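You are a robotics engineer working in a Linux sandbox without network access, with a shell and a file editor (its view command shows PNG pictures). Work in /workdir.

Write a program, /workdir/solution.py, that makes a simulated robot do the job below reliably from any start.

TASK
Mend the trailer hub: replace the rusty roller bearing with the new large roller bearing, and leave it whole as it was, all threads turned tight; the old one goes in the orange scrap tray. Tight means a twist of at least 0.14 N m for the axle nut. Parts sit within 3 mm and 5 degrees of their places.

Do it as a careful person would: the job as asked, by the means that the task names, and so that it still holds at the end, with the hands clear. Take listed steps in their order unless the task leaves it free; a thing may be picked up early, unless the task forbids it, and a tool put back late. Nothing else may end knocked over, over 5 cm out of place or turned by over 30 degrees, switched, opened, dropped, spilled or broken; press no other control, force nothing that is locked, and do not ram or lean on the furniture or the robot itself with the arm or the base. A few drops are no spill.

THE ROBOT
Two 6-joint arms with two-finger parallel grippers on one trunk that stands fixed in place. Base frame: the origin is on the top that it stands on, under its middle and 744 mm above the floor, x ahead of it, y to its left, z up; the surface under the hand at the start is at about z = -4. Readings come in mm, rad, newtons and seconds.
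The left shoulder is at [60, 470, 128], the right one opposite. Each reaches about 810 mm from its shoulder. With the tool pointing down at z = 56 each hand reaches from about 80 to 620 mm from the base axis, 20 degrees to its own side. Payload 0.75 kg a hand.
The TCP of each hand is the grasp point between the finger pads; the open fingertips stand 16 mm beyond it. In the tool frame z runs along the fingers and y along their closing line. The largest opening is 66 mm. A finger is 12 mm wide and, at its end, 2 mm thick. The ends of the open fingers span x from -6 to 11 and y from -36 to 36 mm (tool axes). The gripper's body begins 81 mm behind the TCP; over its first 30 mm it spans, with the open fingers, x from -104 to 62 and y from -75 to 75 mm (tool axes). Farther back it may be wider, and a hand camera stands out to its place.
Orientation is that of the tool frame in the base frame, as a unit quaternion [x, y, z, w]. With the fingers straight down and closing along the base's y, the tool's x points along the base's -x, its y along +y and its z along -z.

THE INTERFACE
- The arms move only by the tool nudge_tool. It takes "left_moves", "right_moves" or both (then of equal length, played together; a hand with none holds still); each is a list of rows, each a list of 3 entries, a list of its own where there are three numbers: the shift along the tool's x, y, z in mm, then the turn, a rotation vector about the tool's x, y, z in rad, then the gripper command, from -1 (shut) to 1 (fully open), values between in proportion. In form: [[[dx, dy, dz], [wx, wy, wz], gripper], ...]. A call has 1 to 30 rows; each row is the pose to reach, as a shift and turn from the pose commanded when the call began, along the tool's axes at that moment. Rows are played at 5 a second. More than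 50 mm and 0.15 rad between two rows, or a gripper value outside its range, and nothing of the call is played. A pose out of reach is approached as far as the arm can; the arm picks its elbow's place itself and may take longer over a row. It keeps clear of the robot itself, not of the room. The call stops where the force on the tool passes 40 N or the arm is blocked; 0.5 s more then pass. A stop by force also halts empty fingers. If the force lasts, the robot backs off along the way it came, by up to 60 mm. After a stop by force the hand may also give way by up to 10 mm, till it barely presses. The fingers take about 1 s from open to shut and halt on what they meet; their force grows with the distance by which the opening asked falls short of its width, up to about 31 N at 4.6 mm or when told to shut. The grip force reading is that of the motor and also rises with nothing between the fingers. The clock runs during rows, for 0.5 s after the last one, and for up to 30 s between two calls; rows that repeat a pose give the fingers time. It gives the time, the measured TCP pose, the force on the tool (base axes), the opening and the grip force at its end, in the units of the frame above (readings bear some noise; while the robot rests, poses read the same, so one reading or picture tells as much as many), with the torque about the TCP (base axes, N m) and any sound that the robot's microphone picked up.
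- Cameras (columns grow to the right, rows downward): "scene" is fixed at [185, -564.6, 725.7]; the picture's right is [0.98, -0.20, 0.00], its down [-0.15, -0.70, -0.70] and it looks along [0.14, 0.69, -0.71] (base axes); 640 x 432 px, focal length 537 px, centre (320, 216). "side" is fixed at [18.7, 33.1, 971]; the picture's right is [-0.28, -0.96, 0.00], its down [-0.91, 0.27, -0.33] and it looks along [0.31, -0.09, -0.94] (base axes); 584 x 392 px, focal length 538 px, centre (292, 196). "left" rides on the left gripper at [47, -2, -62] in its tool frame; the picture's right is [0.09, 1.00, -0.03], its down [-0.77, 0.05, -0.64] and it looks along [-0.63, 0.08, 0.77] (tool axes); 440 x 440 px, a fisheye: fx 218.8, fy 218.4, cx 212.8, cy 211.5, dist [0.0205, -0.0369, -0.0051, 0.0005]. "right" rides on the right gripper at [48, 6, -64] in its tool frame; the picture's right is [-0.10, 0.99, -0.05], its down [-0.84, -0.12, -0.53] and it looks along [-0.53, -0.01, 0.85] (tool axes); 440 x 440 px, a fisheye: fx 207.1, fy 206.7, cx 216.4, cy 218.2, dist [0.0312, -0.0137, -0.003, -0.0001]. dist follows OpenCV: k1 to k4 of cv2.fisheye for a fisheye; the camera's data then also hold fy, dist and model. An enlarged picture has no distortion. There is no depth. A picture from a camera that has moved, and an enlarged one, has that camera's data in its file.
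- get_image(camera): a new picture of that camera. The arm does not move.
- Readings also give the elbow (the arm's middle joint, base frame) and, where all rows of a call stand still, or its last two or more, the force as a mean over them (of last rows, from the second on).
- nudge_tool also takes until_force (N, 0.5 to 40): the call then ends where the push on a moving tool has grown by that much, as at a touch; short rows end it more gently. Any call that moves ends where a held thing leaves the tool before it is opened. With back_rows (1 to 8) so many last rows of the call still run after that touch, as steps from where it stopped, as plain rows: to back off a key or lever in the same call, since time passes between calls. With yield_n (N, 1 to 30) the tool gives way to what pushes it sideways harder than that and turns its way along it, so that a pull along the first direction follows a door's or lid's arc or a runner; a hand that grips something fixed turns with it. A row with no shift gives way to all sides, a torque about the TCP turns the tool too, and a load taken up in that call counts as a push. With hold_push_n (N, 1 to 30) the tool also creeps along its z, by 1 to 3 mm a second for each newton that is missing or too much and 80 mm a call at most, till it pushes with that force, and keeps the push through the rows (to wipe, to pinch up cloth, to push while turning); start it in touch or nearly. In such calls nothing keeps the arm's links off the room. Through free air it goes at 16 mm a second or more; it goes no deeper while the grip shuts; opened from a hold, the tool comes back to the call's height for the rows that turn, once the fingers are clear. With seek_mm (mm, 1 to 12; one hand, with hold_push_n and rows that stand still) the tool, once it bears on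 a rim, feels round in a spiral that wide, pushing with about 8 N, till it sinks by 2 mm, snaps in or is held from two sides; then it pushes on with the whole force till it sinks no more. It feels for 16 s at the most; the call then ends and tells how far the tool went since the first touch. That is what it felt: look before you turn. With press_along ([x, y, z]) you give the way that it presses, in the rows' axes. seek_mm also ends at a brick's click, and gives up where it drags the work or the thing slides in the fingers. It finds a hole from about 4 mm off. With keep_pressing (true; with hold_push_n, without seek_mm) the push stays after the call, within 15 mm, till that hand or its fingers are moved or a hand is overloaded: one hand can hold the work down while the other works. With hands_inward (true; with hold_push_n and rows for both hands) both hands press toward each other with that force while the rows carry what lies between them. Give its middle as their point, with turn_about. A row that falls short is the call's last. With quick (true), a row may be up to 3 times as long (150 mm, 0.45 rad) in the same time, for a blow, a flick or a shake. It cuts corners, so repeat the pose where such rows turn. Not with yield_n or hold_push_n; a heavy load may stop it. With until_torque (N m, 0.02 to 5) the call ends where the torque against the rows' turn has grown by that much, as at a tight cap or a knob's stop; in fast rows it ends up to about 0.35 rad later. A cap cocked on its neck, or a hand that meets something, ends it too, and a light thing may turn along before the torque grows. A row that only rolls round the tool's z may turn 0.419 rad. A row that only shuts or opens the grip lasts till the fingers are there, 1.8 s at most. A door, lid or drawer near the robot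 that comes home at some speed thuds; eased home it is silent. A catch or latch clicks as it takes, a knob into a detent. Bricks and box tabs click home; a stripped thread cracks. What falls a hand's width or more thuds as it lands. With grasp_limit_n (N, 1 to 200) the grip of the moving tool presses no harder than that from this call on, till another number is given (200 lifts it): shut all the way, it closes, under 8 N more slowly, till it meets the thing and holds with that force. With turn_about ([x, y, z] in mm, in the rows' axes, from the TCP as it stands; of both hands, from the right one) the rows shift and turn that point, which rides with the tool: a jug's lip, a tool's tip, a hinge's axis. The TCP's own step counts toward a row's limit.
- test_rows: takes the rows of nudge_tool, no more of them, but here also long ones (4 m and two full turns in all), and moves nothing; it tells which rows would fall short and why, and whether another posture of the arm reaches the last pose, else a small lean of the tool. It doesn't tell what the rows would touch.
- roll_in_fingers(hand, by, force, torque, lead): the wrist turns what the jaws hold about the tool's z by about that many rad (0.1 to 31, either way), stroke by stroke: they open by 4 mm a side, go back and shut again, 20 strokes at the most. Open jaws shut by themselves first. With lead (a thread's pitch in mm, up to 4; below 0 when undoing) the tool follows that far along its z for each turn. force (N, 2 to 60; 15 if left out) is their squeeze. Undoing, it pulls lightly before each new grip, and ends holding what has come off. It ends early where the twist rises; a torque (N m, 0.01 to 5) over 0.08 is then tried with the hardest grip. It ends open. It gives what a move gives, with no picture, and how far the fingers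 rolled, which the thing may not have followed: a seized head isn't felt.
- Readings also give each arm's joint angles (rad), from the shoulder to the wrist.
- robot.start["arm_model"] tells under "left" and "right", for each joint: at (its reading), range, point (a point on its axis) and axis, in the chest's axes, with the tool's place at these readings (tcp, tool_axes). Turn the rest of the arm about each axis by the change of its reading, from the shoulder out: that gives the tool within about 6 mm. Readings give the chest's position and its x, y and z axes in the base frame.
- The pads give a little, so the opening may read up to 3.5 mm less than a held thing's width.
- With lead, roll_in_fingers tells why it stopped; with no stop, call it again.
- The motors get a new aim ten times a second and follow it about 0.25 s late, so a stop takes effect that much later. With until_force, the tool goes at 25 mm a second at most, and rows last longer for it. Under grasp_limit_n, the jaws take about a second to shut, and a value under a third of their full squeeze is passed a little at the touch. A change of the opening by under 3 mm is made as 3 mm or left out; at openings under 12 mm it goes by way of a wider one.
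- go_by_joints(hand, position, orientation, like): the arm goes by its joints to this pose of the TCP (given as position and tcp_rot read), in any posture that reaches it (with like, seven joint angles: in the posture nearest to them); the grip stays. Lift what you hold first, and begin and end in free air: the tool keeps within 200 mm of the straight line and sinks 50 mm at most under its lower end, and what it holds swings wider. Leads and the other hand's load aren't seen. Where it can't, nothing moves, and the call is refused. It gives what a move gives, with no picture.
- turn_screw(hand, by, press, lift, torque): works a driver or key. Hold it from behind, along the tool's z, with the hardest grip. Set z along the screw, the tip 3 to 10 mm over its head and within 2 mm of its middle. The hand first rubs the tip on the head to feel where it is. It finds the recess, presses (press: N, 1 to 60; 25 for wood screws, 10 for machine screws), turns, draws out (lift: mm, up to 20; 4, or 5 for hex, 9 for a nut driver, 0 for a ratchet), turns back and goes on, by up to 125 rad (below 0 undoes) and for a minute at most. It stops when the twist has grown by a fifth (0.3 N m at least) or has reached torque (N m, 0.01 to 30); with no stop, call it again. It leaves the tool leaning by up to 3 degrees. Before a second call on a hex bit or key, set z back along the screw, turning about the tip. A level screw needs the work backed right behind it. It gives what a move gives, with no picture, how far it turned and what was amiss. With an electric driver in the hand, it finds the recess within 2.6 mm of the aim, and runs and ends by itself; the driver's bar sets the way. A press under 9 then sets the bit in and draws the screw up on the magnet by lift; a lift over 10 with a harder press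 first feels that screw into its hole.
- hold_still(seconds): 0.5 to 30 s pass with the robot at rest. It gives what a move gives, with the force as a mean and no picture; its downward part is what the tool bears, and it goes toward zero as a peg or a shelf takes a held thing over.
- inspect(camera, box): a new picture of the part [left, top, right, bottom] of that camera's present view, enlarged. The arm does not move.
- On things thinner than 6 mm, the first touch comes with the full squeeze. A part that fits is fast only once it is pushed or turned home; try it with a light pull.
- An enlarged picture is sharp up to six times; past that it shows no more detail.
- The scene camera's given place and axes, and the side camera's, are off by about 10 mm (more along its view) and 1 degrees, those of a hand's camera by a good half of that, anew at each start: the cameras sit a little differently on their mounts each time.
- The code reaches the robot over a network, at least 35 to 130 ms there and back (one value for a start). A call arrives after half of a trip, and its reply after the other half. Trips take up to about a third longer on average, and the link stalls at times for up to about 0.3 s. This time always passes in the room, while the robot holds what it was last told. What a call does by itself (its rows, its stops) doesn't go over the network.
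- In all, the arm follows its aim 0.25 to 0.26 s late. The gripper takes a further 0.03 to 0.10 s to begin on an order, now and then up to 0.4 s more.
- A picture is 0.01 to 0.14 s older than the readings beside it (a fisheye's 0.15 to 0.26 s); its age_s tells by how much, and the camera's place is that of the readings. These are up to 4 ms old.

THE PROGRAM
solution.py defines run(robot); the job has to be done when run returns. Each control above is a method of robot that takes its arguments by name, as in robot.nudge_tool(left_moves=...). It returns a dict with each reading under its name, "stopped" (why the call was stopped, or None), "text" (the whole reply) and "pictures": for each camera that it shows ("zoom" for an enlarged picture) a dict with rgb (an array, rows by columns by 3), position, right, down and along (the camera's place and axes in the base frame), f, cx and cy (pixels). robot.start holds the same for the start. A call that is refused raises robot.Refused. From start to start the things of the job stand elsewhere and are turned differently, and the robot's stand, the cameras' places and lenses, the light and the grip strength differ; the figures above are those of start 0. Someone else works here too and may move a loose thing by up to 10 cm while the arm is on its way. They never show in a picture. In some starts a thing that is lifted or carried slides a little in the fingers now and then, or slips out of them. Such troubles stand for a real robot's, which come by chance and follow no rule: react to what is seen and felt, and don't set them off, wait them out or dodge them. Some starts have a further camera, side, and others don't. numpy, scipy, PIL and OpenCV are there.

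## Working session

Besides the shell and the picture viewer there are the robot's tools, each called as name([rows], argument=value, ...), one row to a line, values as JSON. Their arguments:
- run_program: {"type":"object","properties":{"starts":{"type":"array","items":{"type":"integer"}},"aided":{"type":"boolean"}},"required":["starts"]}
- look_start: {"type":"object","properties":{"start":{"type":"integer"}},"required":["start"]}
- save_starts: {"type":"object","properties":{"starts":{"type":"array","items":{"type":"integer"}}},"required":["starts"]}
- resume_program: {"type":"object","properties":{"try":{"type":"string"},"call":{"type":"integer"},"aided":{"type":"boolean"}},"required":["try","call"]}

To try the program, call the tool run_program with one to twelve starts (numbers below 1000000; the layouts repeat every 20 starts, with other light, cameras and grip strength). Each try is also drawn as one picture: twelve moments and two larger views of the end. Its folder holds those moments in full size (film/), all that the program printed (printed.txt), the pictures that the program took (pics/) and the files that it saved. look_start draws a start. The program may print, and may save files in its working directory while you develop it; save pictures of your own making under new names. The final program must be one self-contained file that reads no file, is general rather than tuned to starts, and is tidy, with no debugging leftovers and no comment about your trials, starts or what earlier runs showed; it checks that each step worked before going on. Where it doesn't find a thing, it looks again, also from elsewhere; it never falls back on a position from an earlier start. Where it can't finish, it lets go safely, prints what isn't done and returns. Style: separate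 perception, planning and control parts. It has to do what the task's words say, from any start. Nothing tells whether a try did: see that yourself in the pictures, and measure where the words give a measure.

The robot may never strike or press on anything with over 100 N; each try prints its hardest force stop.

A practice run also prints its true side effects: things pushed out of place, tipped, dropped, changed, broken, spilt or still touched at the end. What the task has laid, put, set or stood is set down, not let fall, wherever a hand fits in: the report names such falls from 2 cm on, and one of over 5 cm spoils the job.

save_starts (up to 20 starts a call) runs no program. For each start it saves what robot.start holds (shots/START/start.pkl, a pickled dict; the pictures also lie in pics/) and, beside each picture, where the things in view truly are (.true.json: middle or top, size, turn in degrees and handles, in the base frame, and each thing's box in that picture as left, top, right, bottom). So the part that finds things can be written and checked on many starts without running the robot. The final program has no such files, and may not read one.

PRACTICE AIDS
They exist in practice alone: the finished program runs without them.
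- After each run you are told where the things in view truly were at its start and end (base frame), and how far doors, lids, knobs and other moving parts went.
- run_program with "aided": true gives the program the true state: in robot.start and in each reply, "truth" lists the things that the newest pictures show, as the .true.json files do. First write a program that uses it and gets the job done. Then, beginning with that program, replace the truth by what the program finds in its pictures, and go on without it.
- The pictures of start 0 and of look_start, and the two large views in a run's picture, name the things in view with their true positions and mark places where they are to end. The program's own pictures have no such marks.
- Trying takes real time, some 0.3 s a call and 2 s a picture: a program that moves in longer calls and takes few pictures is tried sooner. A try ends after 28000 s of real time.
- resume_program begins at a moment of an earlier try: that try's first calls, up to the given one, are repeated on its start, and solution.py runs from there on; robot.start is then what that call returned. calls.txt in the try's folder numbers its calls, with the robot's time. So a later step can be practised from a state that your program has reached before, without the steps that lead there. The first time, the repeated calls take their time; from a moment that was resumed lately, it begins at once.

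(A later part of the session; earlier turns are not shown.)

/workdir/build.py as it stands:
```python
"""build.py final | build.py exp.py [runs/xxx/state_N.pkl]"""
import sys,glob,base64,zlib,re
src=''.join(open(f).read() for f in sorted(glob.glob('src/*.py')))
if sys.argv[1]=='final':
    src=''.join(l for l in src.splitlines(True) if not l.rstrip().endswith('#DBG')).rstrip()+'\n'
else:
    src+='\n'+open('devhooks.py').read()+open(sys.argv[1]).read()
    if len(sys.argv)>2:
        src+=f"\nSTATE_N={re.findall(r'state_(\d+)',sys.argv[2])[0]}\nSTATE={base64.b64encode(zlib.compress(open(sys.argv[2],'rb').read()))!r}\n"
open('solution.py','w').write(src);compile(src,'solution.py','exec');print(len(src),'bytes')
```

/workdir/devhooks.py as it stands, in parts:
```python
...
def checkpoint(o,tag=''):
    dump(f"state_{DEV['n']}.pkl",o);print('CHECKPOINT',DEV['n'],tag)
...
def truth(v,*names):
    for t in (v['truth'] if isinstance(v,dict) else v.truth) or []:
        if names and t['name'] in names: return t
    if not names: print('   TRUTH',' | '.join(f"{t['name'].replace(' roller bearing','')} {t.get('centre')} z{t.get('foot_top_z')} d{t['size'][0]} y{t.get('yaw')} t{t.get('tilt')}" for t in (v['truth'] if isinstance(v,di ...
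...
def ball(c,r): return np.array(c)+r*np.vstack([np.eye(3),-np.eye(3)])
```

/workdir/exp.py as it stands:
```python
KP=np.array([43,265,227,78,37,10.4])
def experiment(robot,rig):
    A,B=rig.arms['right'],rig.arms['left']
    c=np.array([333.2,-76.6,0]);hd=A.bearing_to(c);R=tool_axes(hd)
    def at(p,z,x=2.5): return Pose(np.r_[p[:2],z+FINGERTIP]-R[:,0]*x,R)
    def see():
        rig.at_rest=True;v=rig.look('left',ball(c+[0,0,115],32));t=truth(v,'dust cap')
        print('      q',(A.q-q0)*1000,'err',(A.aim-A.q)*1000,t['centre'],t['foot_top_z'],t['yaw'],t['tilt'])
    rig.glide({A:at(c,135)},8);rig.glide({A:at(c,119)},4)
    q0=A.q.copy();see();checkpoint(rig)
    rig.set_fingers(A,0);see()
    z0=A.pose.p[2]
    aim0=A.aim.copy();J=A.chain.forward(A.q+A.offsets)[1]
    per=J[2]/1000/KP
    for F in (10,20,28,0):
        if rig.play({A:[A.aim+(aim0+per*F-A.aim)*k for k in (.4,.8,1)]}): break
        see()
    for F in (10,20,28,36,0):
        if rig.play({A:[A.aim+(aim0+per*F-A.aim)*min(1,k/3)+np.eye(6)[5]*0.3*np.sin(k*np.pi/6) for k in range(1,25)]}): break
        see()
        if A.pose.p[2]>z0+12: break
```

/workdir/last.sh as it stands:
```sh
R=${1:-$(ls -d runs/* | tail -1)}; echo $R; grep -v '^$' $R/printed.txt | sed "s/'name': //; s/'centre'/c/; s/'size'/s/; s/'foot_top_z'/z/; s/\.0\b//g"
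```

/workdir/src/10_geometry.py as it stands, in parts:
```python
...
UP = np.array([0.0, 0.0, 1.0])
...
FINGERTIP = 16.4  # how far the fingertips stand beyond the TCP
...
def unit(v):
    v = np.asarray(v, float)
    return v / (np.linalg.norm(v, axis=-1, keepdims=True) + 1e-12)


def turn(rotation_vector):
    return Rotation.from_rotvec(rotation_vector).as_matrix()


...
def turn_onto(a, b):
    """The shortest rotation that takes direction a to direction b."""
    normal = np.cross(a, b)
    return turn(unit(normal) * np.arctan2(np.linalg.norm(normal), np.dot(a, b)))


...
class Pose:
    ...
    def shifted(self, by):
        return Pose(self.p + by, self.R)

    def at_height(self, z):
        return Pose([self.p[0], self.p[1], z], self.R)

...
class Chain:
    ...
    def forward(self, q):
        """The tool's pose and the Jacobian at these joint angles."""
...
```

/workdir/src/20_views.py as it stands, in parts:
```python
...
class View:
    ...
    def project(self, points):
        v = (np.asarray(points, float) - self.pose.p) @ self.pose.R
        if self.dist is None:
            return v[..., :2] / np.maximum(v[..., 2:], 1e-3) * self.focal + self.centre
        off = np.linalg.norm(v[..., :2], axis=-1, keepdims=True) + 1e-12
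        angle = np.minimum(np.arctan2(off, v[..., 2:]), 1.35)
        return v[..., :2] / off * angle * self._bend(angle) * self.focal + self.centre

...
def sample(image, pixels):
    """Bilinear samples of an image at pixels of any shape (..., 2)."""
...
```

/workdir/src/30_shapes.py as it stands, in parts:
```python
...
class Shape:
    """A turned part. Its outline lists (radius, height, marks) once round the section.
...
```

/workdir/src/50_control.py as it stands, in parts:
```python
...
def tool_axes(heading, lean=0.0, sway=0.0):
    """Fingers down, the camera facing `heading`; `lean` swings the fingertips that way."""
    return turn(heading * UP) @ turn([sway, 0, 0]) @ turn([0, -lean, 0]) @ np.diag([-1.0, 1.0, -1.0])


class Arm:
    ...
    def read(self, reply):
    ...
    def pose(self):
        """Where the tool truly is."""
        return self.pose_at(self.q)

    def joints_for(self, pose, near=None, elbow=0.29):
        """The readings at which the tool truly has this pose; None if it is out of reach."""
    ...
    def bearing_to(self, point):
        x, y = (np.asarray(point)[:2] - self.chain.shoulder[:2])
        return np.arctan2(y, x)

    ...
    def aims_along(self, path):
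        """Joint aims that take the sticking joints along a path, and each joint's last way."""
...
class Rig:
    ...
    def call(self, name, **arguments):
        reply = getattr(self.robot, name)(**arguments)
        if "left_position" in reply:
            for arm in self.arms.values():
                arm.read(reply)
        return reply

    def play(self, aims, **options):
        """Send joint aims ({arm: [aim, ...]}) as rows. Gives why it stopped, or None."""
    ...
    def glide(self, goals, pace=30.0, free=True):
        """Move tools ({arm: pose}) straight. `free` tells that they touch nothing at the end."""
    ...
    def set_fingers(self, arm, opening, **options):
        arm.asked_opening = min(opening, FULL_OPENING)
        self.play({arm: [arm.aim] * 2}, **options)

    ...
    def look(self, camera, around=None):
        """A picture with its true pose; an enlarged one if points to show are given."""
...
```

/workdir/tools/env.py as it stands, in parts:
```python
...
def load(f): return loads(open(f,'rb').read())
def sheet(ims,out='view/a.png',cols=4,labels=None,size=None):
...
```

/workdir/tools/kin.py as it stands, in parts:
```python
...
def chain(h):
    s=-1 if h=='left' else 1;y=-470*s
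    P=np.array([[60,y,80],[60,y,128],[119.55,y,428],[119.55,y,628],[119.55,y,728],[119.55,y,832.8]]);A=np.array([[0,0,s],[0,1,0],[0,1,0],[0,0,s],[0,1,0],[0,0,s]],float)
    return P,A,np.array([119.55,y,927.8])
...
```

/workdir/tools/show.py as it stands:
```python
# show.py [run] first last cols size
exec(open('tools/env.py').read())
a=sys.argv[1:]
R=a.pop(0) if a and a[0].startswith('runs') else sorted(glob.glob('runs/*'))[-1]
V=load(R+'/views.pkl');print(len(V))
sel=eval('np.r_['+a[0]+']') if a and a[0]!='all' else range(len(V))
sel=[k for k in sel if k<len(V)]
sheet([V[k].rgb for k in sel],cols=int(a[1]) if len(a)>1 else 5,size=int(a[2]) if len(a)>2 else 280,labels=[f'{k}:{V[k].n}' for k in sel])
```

View /workdir/view/a.png

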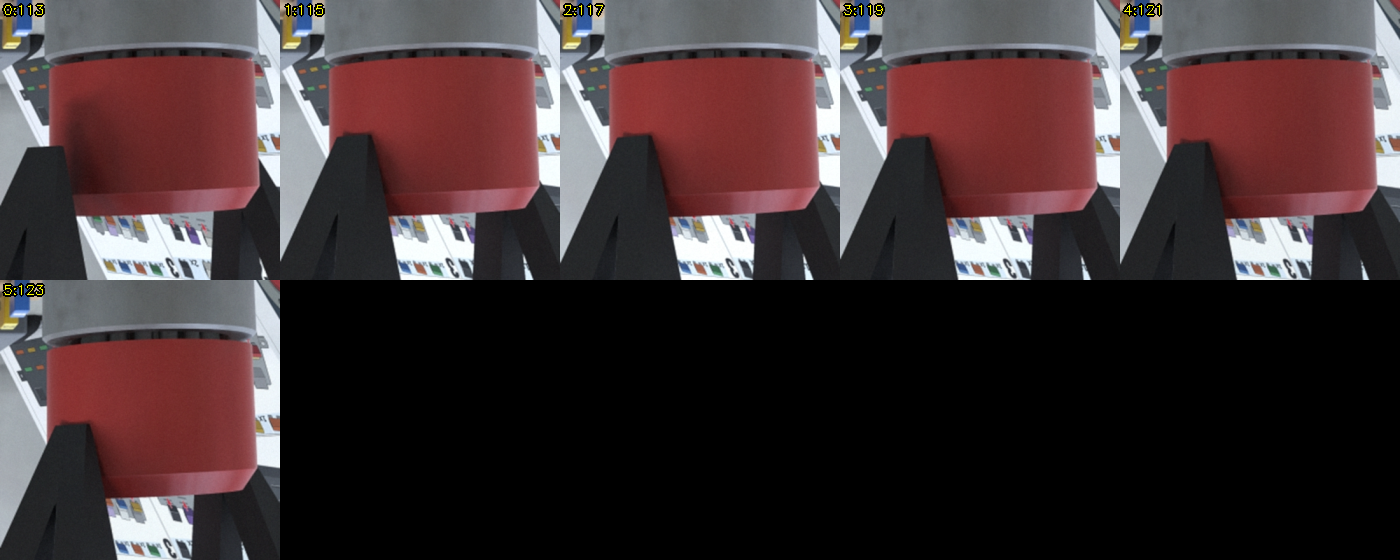

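```bash
cd /workdir && python3 - <<'E'
s=open('exp.py').read()
s=s.replace("    rig.glide({A:at(c,135)},8);rig.glide({A:at(c,119)},4)\n","").replace(";checkpoint(rig)","").replace("for F in (10,20,28,0):","for F in ():").replace("0.3*np.sin","0.28*np.sin").replace("(10,20,28,36,0)","(0,10,20,28,36,44,52)")
open('exp.py','w').write(s)
E
python3 build.py exp.py runs/012_start3/state_113.pkl
```

```text
42073 bytes
```

resume_program(try="012_start3", call=113, aided=true)

```text
start 3: the program ran to its end; ended at 178 s after 14 calls; force stops 1, the hardest at 42 N; side effects: hb cap is still touched; picture: runs/013_start3/film.png
truly, at the start (base frame, mm): large roller bearing middle [226.0, -174.0, 7.0], turned -15.0 degrees; trailer hub middle [332.0, -76.0, 71.0], turned -94.0 degrees; dust cap middle [332.0, -76.0, 118.0], turned -94.0 degrees; scrap top [312.0, 167.0, 3.0], turned -109.0 degrees; orange scrap tray middle [312.0, 167.0, 13.0], turned -109.0 degrees; trailer hub leaflet middle [511.0, -171.0, 124.0], turned -88.0 degrees; orange blade fuse middle [295.0, -464.0, 24.0], turned -90.0 degrees; green blade fuse middle [250.0, -464.0, 24.0], turned -90.0 degrees; blue blade fuse middle [339.0, -465.0, 24.0], turned -90.0 degrees; orange blade fuse middle [206.0, -464.0, 24.0], turned -90.0 degrees; fuse stand middle [272.0, -496.0, 9.0], turned -90.0 degrees; red blade fuse middle [294.0, -527.0, 24.0], turned -90.0 degrees; yellow blade fuse middle [250.0, -527.0, 24.0], turned -90.0 degrees; yellow blade fuse middle [339.0, -527.0, 24.0], turned -90.0 degrees; green blade fuse middle [205.0, -527.0, 24.0], turned -90.0 degrees
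truly, at the end (base frame, mm): large roller bearing middle [226.0, -174.0, 7.0], turned -15.0 degrees; trailer hub middle [332.0, -76.0, 71.0], turned -94.0 degrees; small roller bearing middle [332.0, -76.0, 101.0], turned -94.0 degrees; dust cap middle [332.0, -76.0, 120.0], turned -95.0 degrees; scrap top [312.0, 167.0, 3.0], turned -109.0 degrees; orange scrap tray middle [312.0, 167.0, 13.0], turned -109.0 degrees; trailer hub leaflet middle [511.0, -171.0, 124.0], turned -88.0 degrees; blue blade fuse middle [339.0, -465.0, 24.0], turned -90.0 degrees; orange blade fuse middle [295.0, -464.0, 24.0], turned -90.0 degrees; green blade fuse middle [250.0, -464.0, 24.0], turned -90.0 degrees; orange blade fuse middle [206.0, -464.0, 24.0], turned -90.0 degrees; fuse stand middle [272.0, -496.0, 9.0], turned -90.0 degrees
```

```bash
cd /workdir && bash last.sh; python3 tools/show.py
```

```text
runs/013_start3
      q [0. 0. 0. 0. 0. 0.] err [ 1.63 -1.37 -6.   -1.31  4.19 -1.19] [332, -76, 118] [101, 135] -94 0
  [115] 145.9 r nudge2 p=[335.1 -75.1 131.9] ax=[-0.2 -0.3] q6=0.01 F=[ 1 -3  6] Tz=-0.02 w=49.9 g=33.1 {'heard': 'pop'}
      q [-2.41  4.48 -0.14 -0.13  0.79 -2.09] err [ 4.04 -5.84 -5.86 -1.18  3.39  0.9 ] [332, -76, 118] [101, 136] -93 0
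  [117] 151.8 r nudge24 p=[335.  -75.  132.1] ax=[ 0.  -0.4] q6=0.00 F=[ 0 -2 -1] Tz=0.02 w=49.9 g=32.9 
      q [-0.39  4.98 -1.79 -4.32  2.56 -7.03] err [ 2.03 -6.35 -4.21  3.01  1.63  5.84] [332, -76, 118] [101, 136] -93 0
  [119] 157.3 r nudge24 p=[334.8 -74.9 132.6] ax=[-0.  -0.4] q6=-0.01 F=[-2 -4 -2] Tz=0.12 w=49.9 g=32.8 
      q [ -0.48   4.94  -3.1   -3.36   4.31 -18.05] err [  2.11 -24.78 -15.97   2.03   0.2   16.85] [332, -76, 119] [101, 136] -92 0
  [121] 162.9 r nudge24 p=[335.  -74.4 133.7] ax=[-0.1 -0.4] q6=-0.01 F=[ -4  -7 -12] Tz=0.13 w=49.7 g=32.5 
      q [ -0.79   6.06  -8.86  -2.09   8.25 -22.45] err [  2.42 -44.36 -23.27   0.73  -3.43  21.25] [332, -76, 119] [102, 136] -90 0
  [123] 168.6 r nudge24 p=[335.2 -73.9 134.7] ax=[-0.  -0.3] q6=-0.01 F=[ -4  -6 -19] Tz=0.08 w=49.4 g=31.9 
      q [ -0.28   6.11 -12.28  -2.42   9.94 -14.02] err [  1.91 -59.19 -30.3    1.04  -4.86  12.83] [332, -76, 119] [102, 137] -88 0
  [125] 174.2 r nudge24 p=[335.4 -73.1 137.1] ax=[ 0.1 -0.1] q6=-0.00 F=[ -4  -6 -27] Tz=0.05 w=49.2 g=30.1 
      q [  0.09   6.42 -20.69  -2.02  15.32 -12.19] err [  1.55 -74.26 -32.34   0.62  -9.99  11.  ] [332, -76, 120] [102, 137] -85 0
  [127] 177.9 r nudge24 p=[336.7 -73.8 137.6] ax=[ 0.2 -0.1] q6=0.19 F=[-2 -1  7] Tz=0.01 w=49 g=30.7 {'stopped': 'the force on the tool passed its limit at 42 N (the readings are from '}
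..........
7
```

View /workdir/view/a.png

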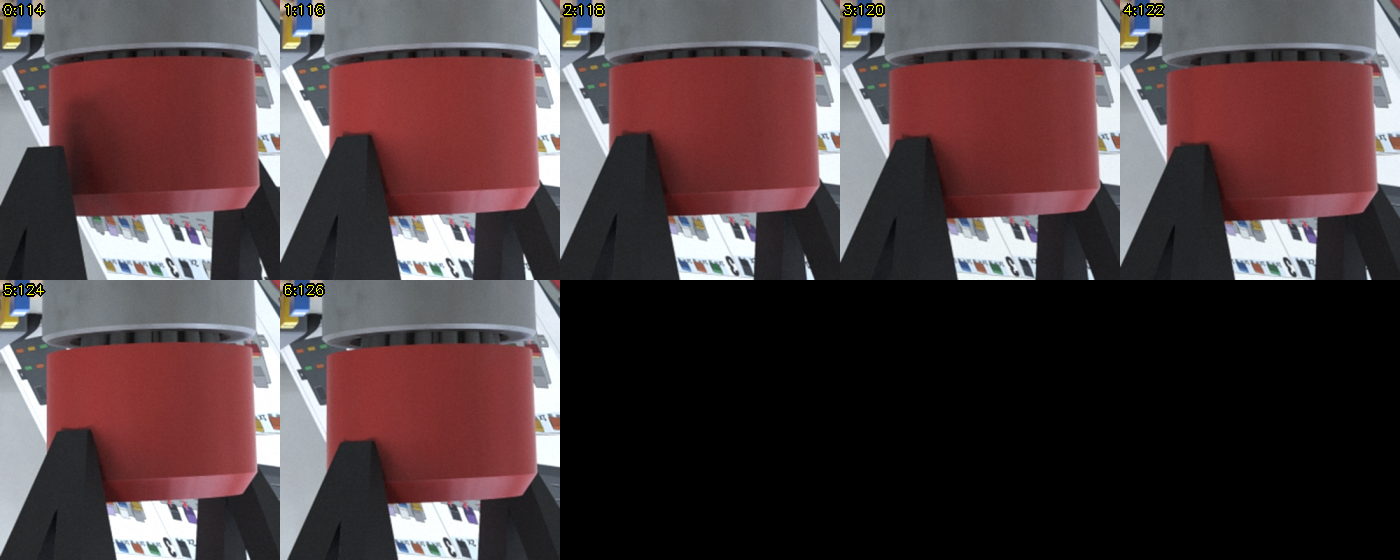

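```bash
cd /workdir && cat > /tmp/a.py <<'E'
exec(open('tools/env.py').read())
rig=load('runs/008_start3/state_110.pkl');A=rig.arms['right']
for R in ('009','012','013'):
    L=load(f'runs/{R}_start3/log.pkl');print(R)
    for a,b in zip(L,L[1:]):
        r=a[3]
        if 'left_position' in r:
            aim,q=b[4]['right'];J=A.chain.forward(q)[1]
            print(np.round((aim-q)*1000),np.round(-J.T@np.r_[np.array(r['right_wrist_force'])/1000,r['right_torque']],1))
L=load('runs/011_start3/log.pkl')
for a in L:
    if a[1]=='nudge_tool': print([l for l in a[3]['text'].split('\n') if not l.startswith(('left_','right_','chest','t:','right joints'))])
E
python3 /tmp/a.py; python3 -c "
import json;print(json.load(open('shots/3/pics/000_scene.true.json')))" 2>/dev/null | cut -c1-900; ls shots/3 shots/3/pics
```

```text
009
[ -2.  -1. -10.   1.   5.  -7.] [ 0.1  0.3 -0.  -0.2 -0.2 -0.1]
[ -2. -17. -19.   1.   4.  -3.] [ 0.3 -4.6 -4.2  0.  -1.  -0.1]
[ -2. -33. -27.   0.   2.  -0.] [-0.9 -8.2 -7.1 -0.5 -1.5  0. ]
[ -1. -50. -33.  -2.  -3.   4.] [  0.2 -11.4  -9.7  -0.2  -2.1   0. ]
[ -2. -65. -38.  -1.  -8.   4.] [ -0.3 -11.8 -10.4  -0.5  -2.5   0. ]
[ -2. -80. -43.  -1. -11.   4.] [ -0.5 -10.   -9.5  -0.5  -2.8   0. ]
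[ -2. -94. -45.  -2. -14.   4.] [ -0.6 -11.9 -10.1  -0.6  -2.3  -0.1]
[  -2. -110.  -45.   -1.  -16.    0.] [ -0.3 -11.7  -9.3  -0.4  -1.8  -0. ]
[  -0. -124.  -39.   -5.  -16.    2.] [-0.5 -6.9 -5.7 -0.5 -1.3  0. ]
[  -2. -124.  -38.    0.  -15.   -1.] [-0.3 -7.2 -4.5 -0.3 -0.2 -0. ]
[  -3. -124.  -36.    2.  -14.   -3.] [-0.3 -5.7 -4.  -0.2 -0.5  0. ]
012
[  2. -49. -75.  -1.  64.  -1.] [ 0.5 -1.8 -1.3  0.1 -0.1 -0. ]
[ 2. -1. -6. -1.  4. -1.] [ 0.1  0.8  1.1  0.   0.4 -0. ]
[ 1. -6. -6.  4.  3. -2.] [ 0.4 -0.1  0.1  0.2  0.1 -0.1]
[  2. -25. -17.   3.   2.  -2.] [-0.2 -3.5 -3.   0.1 -0.7 -0. ]
[  2. -45. -29.   2.   2.   1.] [ 0.1 -6.3 -5.6 -0.1 -1.5  0. ]
[  2. -60. -36.   2.  -3.   0.] [-0.4 -9.6 -8.2 -0.5 -1.9 -0. ]
[ 2. -5. -2.  3. -2. -2.] [ 0.2  5.4  3.9  0.2  0.3 -0.1]
013
[ 4. -6. -6. -1.  3.  1.] [ 1.1  2.9  1.3  0.6 -0.5 -0. ]
[ 2. -6. -4.  3.  2.  6.] [ 0.3 -0.2 -0.5  0.1 -0.2  0. ]
[  2. -25. -16.   2.   0.  17.] [ 0.3 -1.2 -1.9  0.1 -1.   0.1]
[  2. -44. -23.   1.  -3.  21.] [ 0.6 -6.  -5.5  0.1 -1.5  0.1]
[  2. -59. -30.   1.  -5.  13.] [-0.  -9.4 -7.3 -0.3 -1.4  0.1]
[  2. -74. -32.   1. -10.  11.] [  0.3 -13.1  -9.6  -0.2  -1.3   0.1]
[]
['heard: pop']
['heard: snap']
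[]
[]
[]
[]
[]
['stops so far: 1, the hardest at 40 N', 'stopped in row 7 (right hand): the force on the tool passed its limit at 40 N (the readings are from after the stop); the commanded pose is now the measured one']
{'time_s': 0.0, 'things': [{'name': 'large roller bearing', 'centre': [226.0, -174.0, 7.0], 'size': [45.0, 45.0, 17.0], 'yaw': -15.0, 'tilt': 0, 'foot_top_z': [-1.0, 16.0], 'box': [365, 243, 384, 261]}, {'name': 'trailer hub', 'centre': [332.0, -76.0, 71.0], 'size': [109.0, 109.0, 55.0], 'yaw': -94.0, 'tilt': 0, 'foot_top_z': [43.0, 99.0], 'box': [289, 225, 337, 258]}, {'name': 'dust cap', 'centre': [332.0, -76.0, 118.0], 'size': [51.0, 51.0, 35.0], 'yaw': -94.0, 'tilt': 0, 'foot_top_z': [101.0, 135.0], 'box': [301, 207, 324, 232]}, {'name': 'scrap', 'top': [312.0, 167.0, 3.0], 'size': [108.0, 93.0], 'yaw': -109.0}, {'name': 'orange scrap tray', 'centre': [312.0, 167.0, 13.0], 'size': [113.0, 99.0, 28.0], 'yaw': -109.0, 'tilt': 0, 'foot_top_z': [-1.0, 27.0], 'box': [222, 291, 278, 350]}, {'name': 'trailer hub leaflet', 'centre': [511.0, -171.0, 124.0], 'size': [396.0, 182.0, 250.0], 'yaw
shots/3:
pics
start.pkl

shots/3/pics:
000_left.json
000_left.png
000_left.true.json
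000_right.json
000_right.png
000_right.true.json
000_scene.json
000_scene.png
000_scene.true.json
000_side.json
000_side.png
000_side.true.json
```

```bash
cd /workdir && python3 - <<'E'
import cv2,glob,numpy as np
fs=sorted(glob.glob('runs/002_start0/pics/0*_zoom.png'))
exec(open('tools/env.py').read())
sheet([cv2.imread(f)[...,::-1] for f in fs],cols=6,size=220,labels=[f[-12:-9] for f in fs])
E
```

```text
(no output)
```

View /workdir/view/a.png

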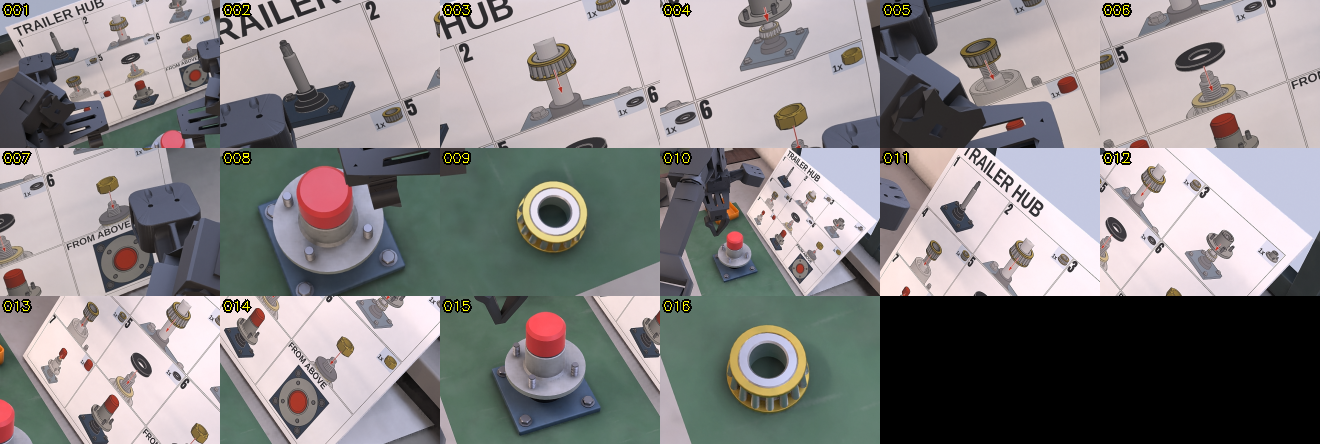

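```bash
cd /workdir && python3 - <<'E'
import cv2,glob,numpy as np
exec(open('tools/env.py').read())
g=lambda n:cv2.imread(f'runs/002_start0/pics/{n:03d}_zoom.png')[...,::-1]
print(g(13).shape)
sheet([g(13),g(14),g(7),g(6)],cols=2)
E
```

```text
(432, 640, 3)
```

View /workdir/view/a.png

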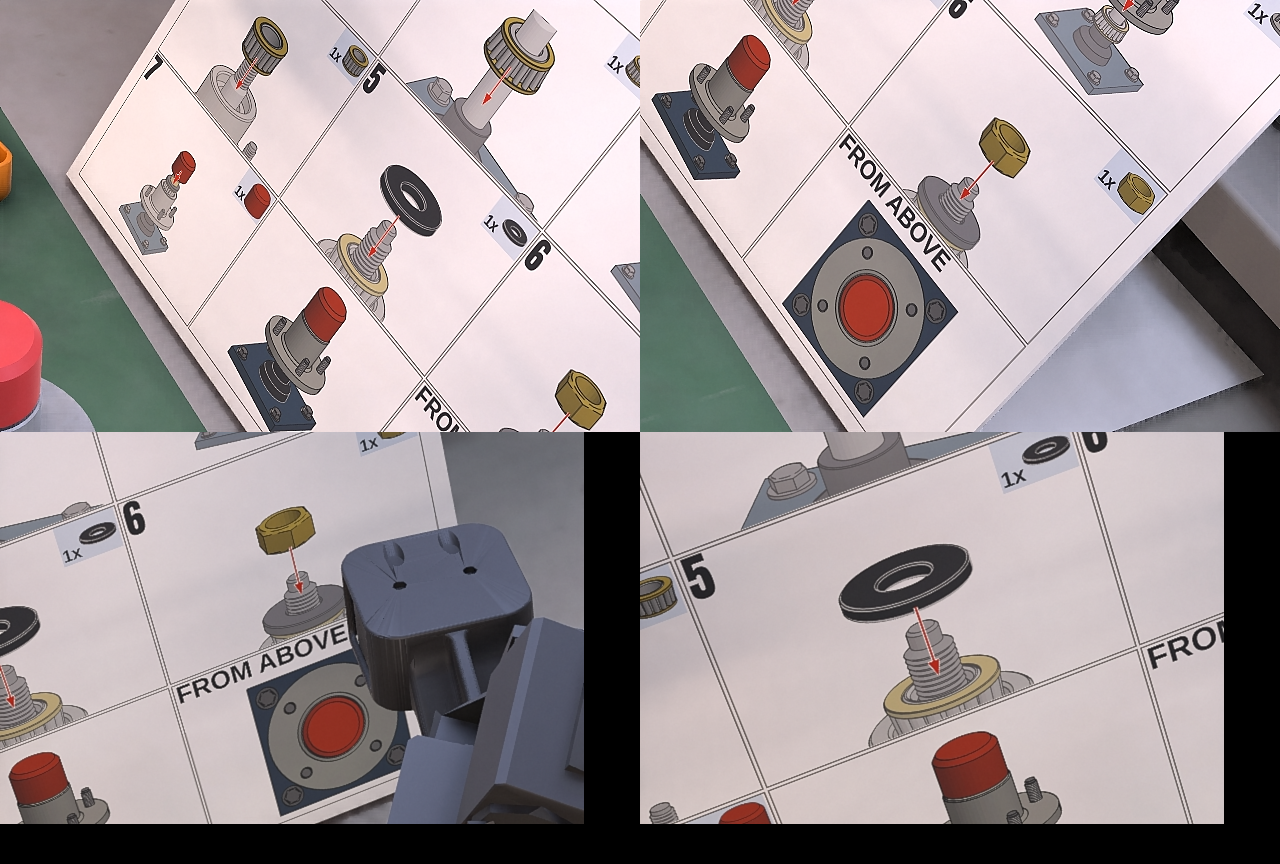

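```bash
cd /workdir && cat tools/hub0.py; cat > /tmp/a.py <<'E'
exec(open('tools/env.py').read())
CAP=Shape([(0,0,''),(24.6,0,'o|'),(24.6,28.5,'o|'),(21.3,33,'o'),(0,33,'')])
def meas(v):
    # heights along the near generator and the silhouettes
    c=np.array([333.2,-76.6,0]);d=unit((v.pose.p-c)*[1,1,0]);out=[]
    im=cv2.GaussianBlur(v.rgb.astype(np.float32),(0,0),1)
    red=(im[...,0]-im[...,1])/(im.sum(2)+30)
    for a in (-0.9,0,0.9):
        p=c+25.5*(turn(a*UP)@d);z=np.arange(93,106,0.02)
        px=v.project(p+z[:,None]*UP);r=sample(red,px);g=sample(im[...,1].copy(),px)
        out.append(z[np.argmax(r>0.5*(r[-1]+r[0]))])
        if a==0: hub=z[np.argmin(np.gradient(g)[:250])]
    n=np.cross(UP,d);t=np.arange(-29,29,0.02);r=sample(red,v.project(c+104*UP+t[:,None]*n));k=np.where(r>0.15)[0]
    return np.array(out+[hub,t[k[0]],t[k[-1]]])
for R in sys.argv[1:]:
    V=load(f'runs/{R}_start3/views.pkl');print(R)
    for v in V:
        if v.name=='left': print(v.n,meas(v))
E
python3 /tmp/a.py 007 009 010 011 012 013
```

```text
exec(open('tools/env.py').read())
ims=[]
for s,c in ((3,[332,-76,-1]),(5,[341,-11,-2]),(1,[372,106,-4])):
    V=load(f'runs/006_start{s}/views.pkl')[-5:];c=np.array(c,float);k={3:109,5:108,1:105}[s]/105
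    def build(x):
        P=Pose(c+[x[0],x[1],0])
        return [Body(Shape([(0,99,''),(24.6+x[2],99,'|'),(24.6+x[2],127+x[3],'o'),(21.3+x[4],131.5+x[5],'o'),(0,131.5+x[5],'')]),P,k),
                Body(Shape([(0,54,''),(52.5+x[6],54,''),(52.5+x[6],58+x[7],'o'),(24.6,58+x[7],''),(24.6,96,''),(0,96,'')]),P,k)]
    x=np.zeros(8);sh=best_shifts(V,build(x)[:1],lattice([20,20,10],2),5)[0];x[:2]=sh[:2];x[[3,5]]=sh[2]
    x[7]=best_shifts(V,build(x)[1:],lattice([0,0,14],1),3,build(x)[:1])[0][2]
    F=fit_bodies(V,build,x,[30]*8,spans=(8,6,4,3,2,2,2));print(s,F.support,F.x[:2],F.x[2:]+[24.6,127,21.3,131.5,52.5,58],F.spread)
    for v in V:
        f=fit_bodies([v],lambda y:[b.at(b.pose.shifted(y)) for b in F.bodies],np.zeros(3),[9]*3);print('   ',f.x,f.support)
    ims+=[overlay(v,F.bodies) for v in V[:4]]
sheet(ims[:8])
007
105 [ 98.34  98.6   98.78  96.76 -25.38  24.12]
122 [ 99.66  99.6   99.92  96.6  -25.54  24.06]
163 [ 99.62  99.66  99.88  96.66 -25.66  24.04]
009
111 [ 98.48  98.7   97.24  96.72 -25.6   20.96]
113 [ 98.4   98.6   93.    96.72 -25.56  15.14]
115 [ 98.64  98.8   93.    96.96 -25.56  15.22]
117 [ 98.72  98.92  93.    96.86 -25.52  15.28]
119 [ 98.82  98.96  93.    96.8  -25.54  24.06]
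121 [ 99.    99.06  99.02  96.78 -25.64  24.12]
123 [ 99.2   99.26  99.3   96.68 -25.74  24.06]
125 [ 99.44  99.38  99.38  96.76 -25.78  24.06]
127 [ 99.54  99.34  99.38  96.88 -25.82  23.86]
129 [ 99.76  99.6   99.52  96.7  -25.8   23.9 ]
131 [ 99.64  99.58  99.78  96.66 -25.58  24.12]
133 [ 99.9   99.88 100.08  96.54 -25.58  24.12]
010
112 [ 98.68  98.88  98.82  96.9  -25.26  24.52]
114 [ 98.68  98.76  98.82  96.8  -25.22  24.52]
116 [ 98.96  99.04  99.14  96.88 -25.18  24.52]
118 [ 98.9   99.02  99.12  96.72 -25.24  24.56]
120 [ 98.92  99.02  99.12  96.9  -25.26  24.56]
011
111 [ 98.72  98.84  98.6   96.84 -25.16  21.44]
113 [ 98.62  98.76  93.    96.7  -25.16  15.48]
115 [ 98.82  99.    93.    96.94 -25.02  15.9 ]
117 [ 98.78  99.02  93.22  97.02 -24.76  16.46]
119 [ 99.08  99.26  96.46  96.88 -24.8   24.78]
121 [ 99.44  99.62  99.9   96.8  -24.96  24.7 ]
123 [100.02  99.96 100.12  96.84 -25.16  24.52]
125 [100.14 100.02 100.2   96.9  -24.98  24.62]
127 [100.12 100.08 100.52  96.98 -24.68  24.88]
129 [ 99.88  99.86 100.34  96.74 -24.6   24.88]
012
113 [ 98.72  98.84  98.86  96.8  -25.24  24.48]
115 [ 98.64  98.76  98.8   96.84 -25.16  24.48]
117 [ 98.8   98.96  99.    96.86 -25.14  24.48]
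119 [ 98.98  99.08  99.14  96.86 -25.1   24.6 ]
121 [ 99.08  99.14  99.2   96.9  -25.08  24.66]
123 [ 98.92  99.02  99.06  96.72 -25.2   24.6 ]
013
114 [ 98.68  98.82  98.84  96.8  -25.2   24.46]
116 [ 98.66  98.78  98.8   96.8  -25.18  24.48]
118 [ 99.04  99.06  99.12  96.78 -25.14  24.52]
120 [ 99.28  99.32  99.48  96.74 -25.2   24.58]
122 [ 99.86  99.78  99.94  97.02 -25.22  24.62]
124 [100.12 100.08 100.18  97.02 -25.12  24.7 ]
126 [100.32 100.24 100.32  96.82 -25.12  24.7 ]
```

```bash
cd /workdir && cp /tmp/a.py tools/capz.py && cat > exp.py <<'E'
KP=np.array([43,265,227,78,37,10.4])
def experiment(robot,rig):
    A,B=rig.arms['right'],rig.arms['left']
    c=np.array([333.2,-76.6,0]);hd=A.bearing_to(c);R=tool_axes(hd)
    def see():
        rig.at_rest=True;v=rig.look('left',ball(c+[0,0,115],32));truth(v)
    see()
    rig.set_fingers(A,0);see()
    z0=A.pose.p[2]
    aim0=A.aim.copy();J=A.chain.forward(A.q+A.offsets)[1]
    per=J[2]/1000/KP
    for F,a in ((0,-.4),(0,-.8),(10,-1.2),(15,-1.6),(20,-2),(25,-2.4),(30,-2.4),(35,-2.4)):
        if rig.play({A:[A.aim+(aim0+per*F+np.eye(6)[5]*a-A.aim)*k/5 for k in range(1,6)]}): break
        see()
        if A.pose.p[2]>z0+12: break
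E
python3 build.py exp.py runs/012_start3/state_113.pkl
```

```text
41781 bytes
```

resume_program(try="012_start3", call=113, aided=true)

```text
start 3: the program ran to its end; ended at 161 s after 19 calls; force stops 0; side effects: hb cap is still touched; hb nut was turned back after it was tightened; picture: runs/014_start3/film.png
truly, at the start (base frame, mm): large roller bearing middle [226.0, -174.0, 7.0], turned -15.0 degrees; trailer hub middle [332.0, -76.0, 71.0], turned -94.0 degrees; dust cap middle [332.0, -76.0, 118.0], turned -94.0 degrees; scrap top [312.0, 167.0, 3.0], turned -109.0 degrees; orange scrap tray middle [312.0, 167.0, 13.0], turned -109.0 degrees; trailer hub leaflet middle [511.0, -171.0, 124.0], turned -88.0 degrees; orange blade fuse middle [295.0, -464.0, 24.0], turned -90.0 degrees; green blade fuse middle [250.0, -464.0, 24.0], turned -90.0 degrees; blue blade fuse middle [339.0, -465.0, 24.0], turned -90.0 degrees; orange blade fuse middle [206.0, -464.0, 24.0], turned -90.0 degrees; fuse stand middle [272.0, -496.0, 9.0], turned -90.0 degrees; red blade fuse middle [294.0, -527.0, 24.0], turned -90.0 degrees; yellow blade fuse middle [250.0, -527.0, 24.0], turned -90.0 degrees; yellow blade fuse middle [339.0, -527.0, 24.0], turned -90.0 degrees; green blade fuse middle [205.0, -527.0, 24.0], turned -90.0 degrees
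truly, at the end (base frame, mm): large roller bearing middle [226.0, -174.0, 7.0], turned -15.0 degrees; trailer hub middle [332.0, -76.0, 71.0], turned -94.0 degrees; small roller bearing middle [332.0, -76.0, 101.0], turned -94.0 degrees; dust cap middle [332.0, -76.0, 120.0], turned 55.0 degrees; scrap top [312.0, 167.0, 3.0], turned -109.0 degrees; orange scrap tray middle [312.0, 167.0, 13.0], turned -109.0 degrees; trailer hub leaflet middle [511.0, -171.0, 124.0], turned -88.0 degrees; blue blade fuse middle [339.0, -465.0, 24.0], turned -90.0 degrees; orange blade fuse middle [295.0, -464.0, 24.0], turned -90.0 degrees; green blade fuse middle [250.0, -464.0, 24.0], turned -90.0 degrees; orange blade fuse middle [206.0, -464.0, 24.0], turned -90.0 degrees; fuse stand middle [272.0, -496.0, 9.0], turned -90.0 degrees
```

```bash
cd /workdir && bash last.sh | sed 's/large [^|]*|//'; python3 tools/capz.py 014
```

```text
runs/014_start3
   TRUTH  trailer hub [332,-76,71] z[43,99] d109 y-94 t0 | small [332,-76,101] z[92,110] d37 y-94 t0 | dust cap [332,-76,118] z[101,135] d51 y-94 t0
  [115] 145.9 r nudge2 p=[335.1 -75.1 131.9] ax=[-0.2 -0.3] q6=0.01 F=[ 1 -3  6] Tz=-0.02 w=49.9 g=33.1 {'heard': 'pop'}
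   TRUTH  trailer hub [332,-76,71] z[43,99] d109 y-94 t0 | small [332,-76,101] z[92,110] d37 y-94 t0 | dust cap [332,-76,118] z[101,136] d51 y-93 t0
  [117] 147.8 r nudge5 p=[334.2 -74.7 132.1] ax=[-0.  -0.4] q6=-0.38 F=[-2 -3  0] Tz=-0.01 w=49.9 g=32.2 
   TRUTH  trailer hub [332,-76,71] z[43,99] d109 y-94 t0 | small [332,-76,101] z[92,110] d37 y-94 t0 | dust cap [332,-76,118] z[101,136] d51 y-71 t0
  [119] 149.8 r nudge5 p=[333.4 -74.5 132.3] ax=[-0.3 -0.4] q6=-0.78 F=[-1  0  5] Tz=0 w=49.9 g=32.2 
   TRUTH  trailer hub [332,-76,71] z[43,99] d109 y-94 t0 | small [332,-76,101] z[92,110] d37 y-94 t0 | dust cap [332,-76,119] z[101,136] d51 y-48 t0
  [121] 151.5 r nudge5 p=[332.3 -74.8 132.4] ax=[-0.4 -0.6] q6=-1.18 F=[-5 -5 -8] Tz=-0.1 w=49.9 g=32.7 
   TRUTH  trailer hub [332,-76,71] z[43,99] d109 y-94 t0 | small [332,-76,101] z[92,110] d37 y-94 t0 | dust cap [332,-76,119] z[102,136] d51 y-25 t0
  [123] 153.3 r nudge5 p=[331.6 -75.2 132.7] ax=[-0.7 -0.7] q6=-1.58 F=[-7 -8 -6] Tz=-0.1 w=49.9 g=32.9 
   TRUTH  trailer hub [332,-76,71] z[43,99] d109 y-94 t0 | small [332,-76,101] z[92,110] d37 y-94 t0 | dust cap [332,-76,119] z[102,136] d51 y-3 t0
  [125] 155.1 r nudge5 p=[331.  -76.1 132.8] ax=[-0.8 -1.1] q6=-1.99 F=[ -8 -10 -15] Tz=-0.04 w=49.9 g=33.3 
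   TRUTH  trailer hub [332,-76,71] z[43,99] d109 y-94 t0 | small [332,-76,101] z[92,110] d37 y-94 t0 | dust cap [332,-76,119] z[102,137] d51 y21 t0
  [127] 156.9 r nudge5 p=[331.8 -77.  132.9] ax=[-0.8 -1.2] q6=-2.38 F=[-7 -8 -6] Tz=0.01 w=49.9 g=33.4 
   TRUTH  trailer hub [332,-76,71] z[43,99] d109 y-94 t0 | small [332,-76,101] z[92,110] d37 y-94 t0 | dust cap [332,-76,119] z[102,137] d51 y46 t0
  [129] 158.7 r nudge5 p=[333.1 -76.4 133.4] ax=[-0.4 -1. ] q6=-2.39 F=[-10 -14 -25] Tz=-0.04 w=49.7 g=32 
   TRUTH  trailer hub [332,-76,71] z[43,99] d109 y-94 t0 | small [332,-76,101] z[92,110] d37 y-94 t0 | dust cap [332,-76,120] z[102,137] d51 y48 t1
  [131] 160.5 r nudge5 p=[335.7 -76.1 136.6] ax=[-0.2 -0.7] q6=-2.39 F=[ -9 -16 -24] Tz=-0.01 w=48.5 g=28.8 
   TRUTH  trailer hub [332,-76,71] z[43,99] d109 y-94 t0 | small [332,-76,101] z[92,110] d37 y-94 t0 | dust cap [332,-76,120] z[102,137] d51 y55 t1
..........
014
114 [ 98.68  98.82  98.84  96.8  -25.2   24.46]
116 [ 98.66  98.78  98.8   96.8  -25.18  24.48]
118 [ 98.96  99.02  99.08  96.9  -25.    24.62]
120 [ 99.12  99.24  99.38  96.8  -25.02  24.5 ]
122 [ 99.48  99.52  99.72  96.8  -24.92  24.56]
124 [ 99.68  99.66  99.82  96.8  -25.16  24.52]
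126 [ 99.96  99.88 100.04  96.78 -25.04  24.58]
128 [100.08 100.02 100.2   96.88 -25.06  24.62]
130 [100.46 100.22 100.2   96.9  -25.4   24.38]
132 [100.44 100.16 100.24  96.88 -25.4   24.38]
```

```bash
cd /workdir && cat > exp.py <<'E'
def experiment(robot,rig):
    A,B=rig.arms['right'],rig.arms['left']
    c=np.array([333.2,-76.6,0]);hd=A.bearing_to(c);R=tool_axes(hd)
    def see():
        rig.at_rest=True;v=rig.look('left',ball(c+[0,0,115],32));truth(v)
    see()
    for k in range(5):
        r=rig.call('roll_in_fingers',hand='right',by=-6,force=15,lead=-3);see()
        print([l for l in r['text'].split('\n') if not l.startswith(('left_','right_','chest','t:','right joints'))])
        if A.pose.p[2]>150: break
E
python3 build.py exp.py runs/012_start3/state_113.pkl
```

```text
41630 bytes
```

resume_program(try="012_start3", call=113, aided=true)

```text
start 3: the program ran to its end; ended at 235 s after 11 calls; force stops 0; side effects: the hand isn't clear of hb hub; hb nut was turned back after it was tightened; picture: runs/015_start3/film.png
truly, at the start (base frame, mm): large roller bearing middle [226.0, -174.0, 7.0], turned -15.0 degrees; trailer hub middle [332.0, -76.0, 71.0], turned -94.0 degrees; dust cap middle [332.0, -76.0, 118.0], turned -94.0 degrees; scrap top [312.0, 167.0, 3.0], turned -109.0 degrees; orange scrap tray middle [312.0, 167.0, 13.0], turned -109.0 degrees; trailer hub leaflet middle [511.0, -171.0, 124.0], turned -88.0 degrees; orange blade fuse middle [295.0, -464.0, 24.0], turned -90.0 degrees; green blade fuse middle [250.0, -464.0, 24.0], turned -90.0 degrees; blue blade fuse middle [339.0, -465.0, 24.0], turned -90.0 degrees; orange blade fuse middle [206.0, -464.0, 24.0], turned -90.0 degrees; fuse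 stand middle [272.0, -496.0, 9.0], turned -90.0 degrees; red blade fuse middle [294.0, -527.0, 24.0], turned -90.0 degrees; yellow blade fuse middle [250.0, -527.0, 24.0], turned -90.0 degrees; yellow blade fuse middle [339.0, -527.0, 24.0], turned -90.0 degrees; green blade fuse middle [205.0, -527.0, 24.0], turned -90.0 degrees
truly, at the end (base frame, mm): large roller bearing middle [226.0, -174.0, 7.0], turned -15.0 degrees; trailer hub middle [332.0, -76.0, 71.0], turned -94.0 degrees; small roller bearing middle [332.0, -76.0, 101.0], turned -94.0 degrees; dust cap middle [332.0, -76.0, 122.0], turned -51.0 degrees; scrap top [312.0, 167.0, 3.0], turned -109.0 degrees; orange scrap tray middle [312.0, 167.0, 13.0], turned -109.0 degrees; trailer hub leaflet middle [511.0, -171.0, 124.0], turned -88.0 degrees; blue blade fuse middle [339.0, -465.0, 24.0], turned -90.0 degrees; orange blade fuse middle [295.0, -464.0, 24.0], turned -90.0 degrees; green blade fuse middle [250.0, -464.0, 24.0], turned -90.0 degrees; orange blade fuse middle [206.0, -464.0, 24.0], turned -90.0 degrees; fuse stand middle [272.0, -496.0, 9.0], turned -90.0 degrees
```

```bash
cd /workdir && bash last.sh | sed 's/large [^|]*|//'; python3 tools/capz.py 015; python3 tools/show.py all 6 230
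```

```text
runs/015_start3
   TRUTH  trailer hub [332,-76,71] z[43,99] d109 y-94 t0 | small [332,-76,101] z[92,110] d37 y-94 t0 | dust cap [332,-76,118] z[101,135] d51 y-94 t0
  [115] 148.2 r roll_0 p=[334.6 -75.1 132.2] ax=[-0.1 -0.3] q6=-0.14 F=[2 1 4] Tz=0.02 w=50.2 g=15.7 {'stopped': 'it has come off its thread and is still held', 'heard': 'pop', 'fingers rolled': -0.14, 'strokes': 1}
   TRUTH  trailer hub [332,-76,71] z[43,99] d109 y-94 t0 | small [332,-76,101] z[92,110] d37 y-94 t0 | dust cap [332,-76,118] z[101,136] d51 y-86 t0
['heard: pop', 'fingers rolled: -0.14', 'strokes: 1', 'stopped: it has come off its thread and is still held']
  [117] 152.5 r roll_0 p=[333.1 -74.8 132.8] ax=[-0.4 -0.4] q6=-0.81 F=[2 2 7] Tz=0.1 w=50.2 g=16.7 {'stopped': 'it has come off its thread and is still held', 'fingers rolled': -0.646, 'strokes': 1}
   TRUTH  trailer hub [332,-76,71] z[43,99] d109 y-94 t0 | small [332,-76,101] z[92,110] d37 y-94 t0 | dust cap [332,-76,119] z[101,136] d51 y-47 t0
['fingers rolled: -0.646', 'strokes: 1', 'stopped: it has come off its thread and is still held']
  [119] 155.6 r roll_0 p=[333.1 -74.8 132.9] ax=[-0.4 -0.4] q6=-0.80 F=[1 0 5] Tz=0.07 w=50.2 g=16.9 {'stopped': 'it has come off its thread and is still held', 'heard': 'snap', 'fingers rolled': 0, 'strokes': 1}
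   TRUTH  trailer hub [332,-76,71] z[43,99] d109 y-94 t0 | small [332,-76,101] z[92,110] d37 y-94 t0 | dust cap [332,-76,119] z[102,136] d51 y-47 t0
['heard: snap', 'fingers rolled: 0', 'strokes: 1', 'stopped: it has come off its thread and is still held']
  [121] 159 r roll_0 p=[333.  -74.9 133.2] ax=[-0.3 -0.4] q6=-0.93 F=[ 0 -1  4] Tz=0.12 w=50.2 g=17.7 {'stopped': 'it has come off its thread and is still held', 'fingers rolled': -0.122, 'strokes': 1}
   TRUTH  trailer hub [332,-76,71] z[43,99] d109 y-94 t0 | small [332,-76,101] z[92,110] d37 y-94 t0 | dust cap [332,-76,119] z[102,136] d51 y-40 t0
['fingers rolled: -0.122', 'strokes: 1', 'stopped: it has come off its thread and is still held']
  [123] 235.2 r roll_0 p=[334.2 -78.2 126.5] ax=[-0.9 -0.3] q6=-1.00 F=[1 2 2] Tz=0.03 w=65.5 g=0.1 {'fingers rolled': -6.004, 'strokes': 5}
   TRUTH  trailer hub [332,-76,71] z[43,99] d109 y-94 t0 | small [332,-76,101] z[92,110] d37 y-94 t0 | dust cap [332,-76,122] z[104,139] d51 y-51 t0
['fingers rolled: -6.004', 'strokes: 5']
..........
015
114 [ 98.68  98.82  98.84  96.8  -25.2   24.46]
116 [ 98.7   98.8   98.86  96.74 -25.1   24.54]
118 [ 99.2   99.3   99.44  96.78 -25.02  24.52]
120 [ 99.4   99.42  99.56  96.8  -25.1   24.58]
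122 [ 99.8   99.7   99.84  96.92 -25.04  24.58]
124 [102.2  102.04 102.22  96.86 -24.3   24.58]
6
```

View /workdir/view/a.png

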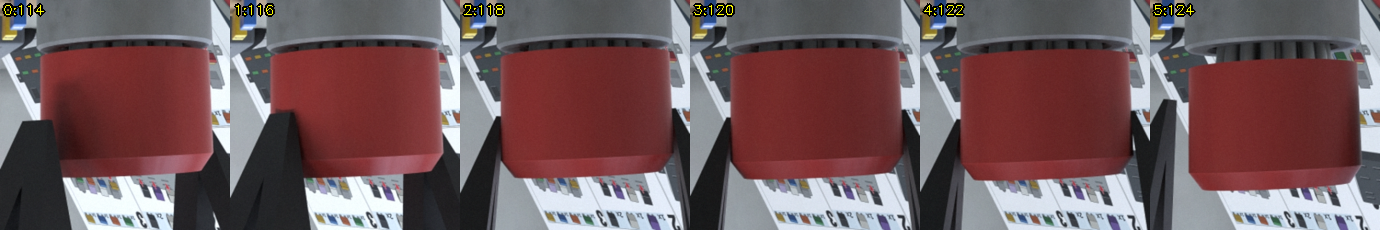

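```bash
cd /workdir && cat > exp.py <<'E'
def experiment(robot,rig):
    A,B=rig.arms['right'],rig.arms['left']
    c=np.array([333.2,-76.6,0]);hd=A.bearing_to(c);R=tool_axes(hd)
    def at(p,z,x=0): return Pose(np.r_[p[:2],z+FINGERTIP]-A.pose.R[:,0]*x,turn_onto(A.pose.axis,-UP)@A.pose.R)
    def see(z=120):
        rig.at_rest=True;v=rig.look('left',ball(c+[0,0,z],40));truth(v)
    def roll(to,rise=0):
        n=int(np.ceil(abs(to-A.q[5])/0.14));P=A.pose
        q1=A.joints_for(P.shifted(rise*UP));q1[5]=to
        return rig.play({A:A.aims_along([A.q+(q1-A.q)*k/n for k in range(1,n+1)])[0]})
    rig.glide({A:at(c,115)},4)
    for k in range(10):
        roll(2.7)
        rig.set_fingers(A,0)
        roll(-2.7,2.2)
        z=A.pose.p[2]
        rig.glide({A:at(c,z-FINGERTIP+8)},3,free=False);see()
        if A.pose.p[2]>z+4: break
        rig.glide({A:at(c,z-FINGERTIP-0.5)},3,free=False)
        rig.set_fingers(A,62)
    checkpoint(rig)
    rig.glide({A:A.pose.at_height(205)},5);see(150)
    checkpoint(rig)
    rig.glide({B:Pose([310,40,90],tool_axes(-1.3,1.0))});rig.call('hold_still',seconds=.6);see(185);see(115)
E
python3 build.py exp.py runs/012_start3/state_113.pkl
```

```text
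42229 bytes
```

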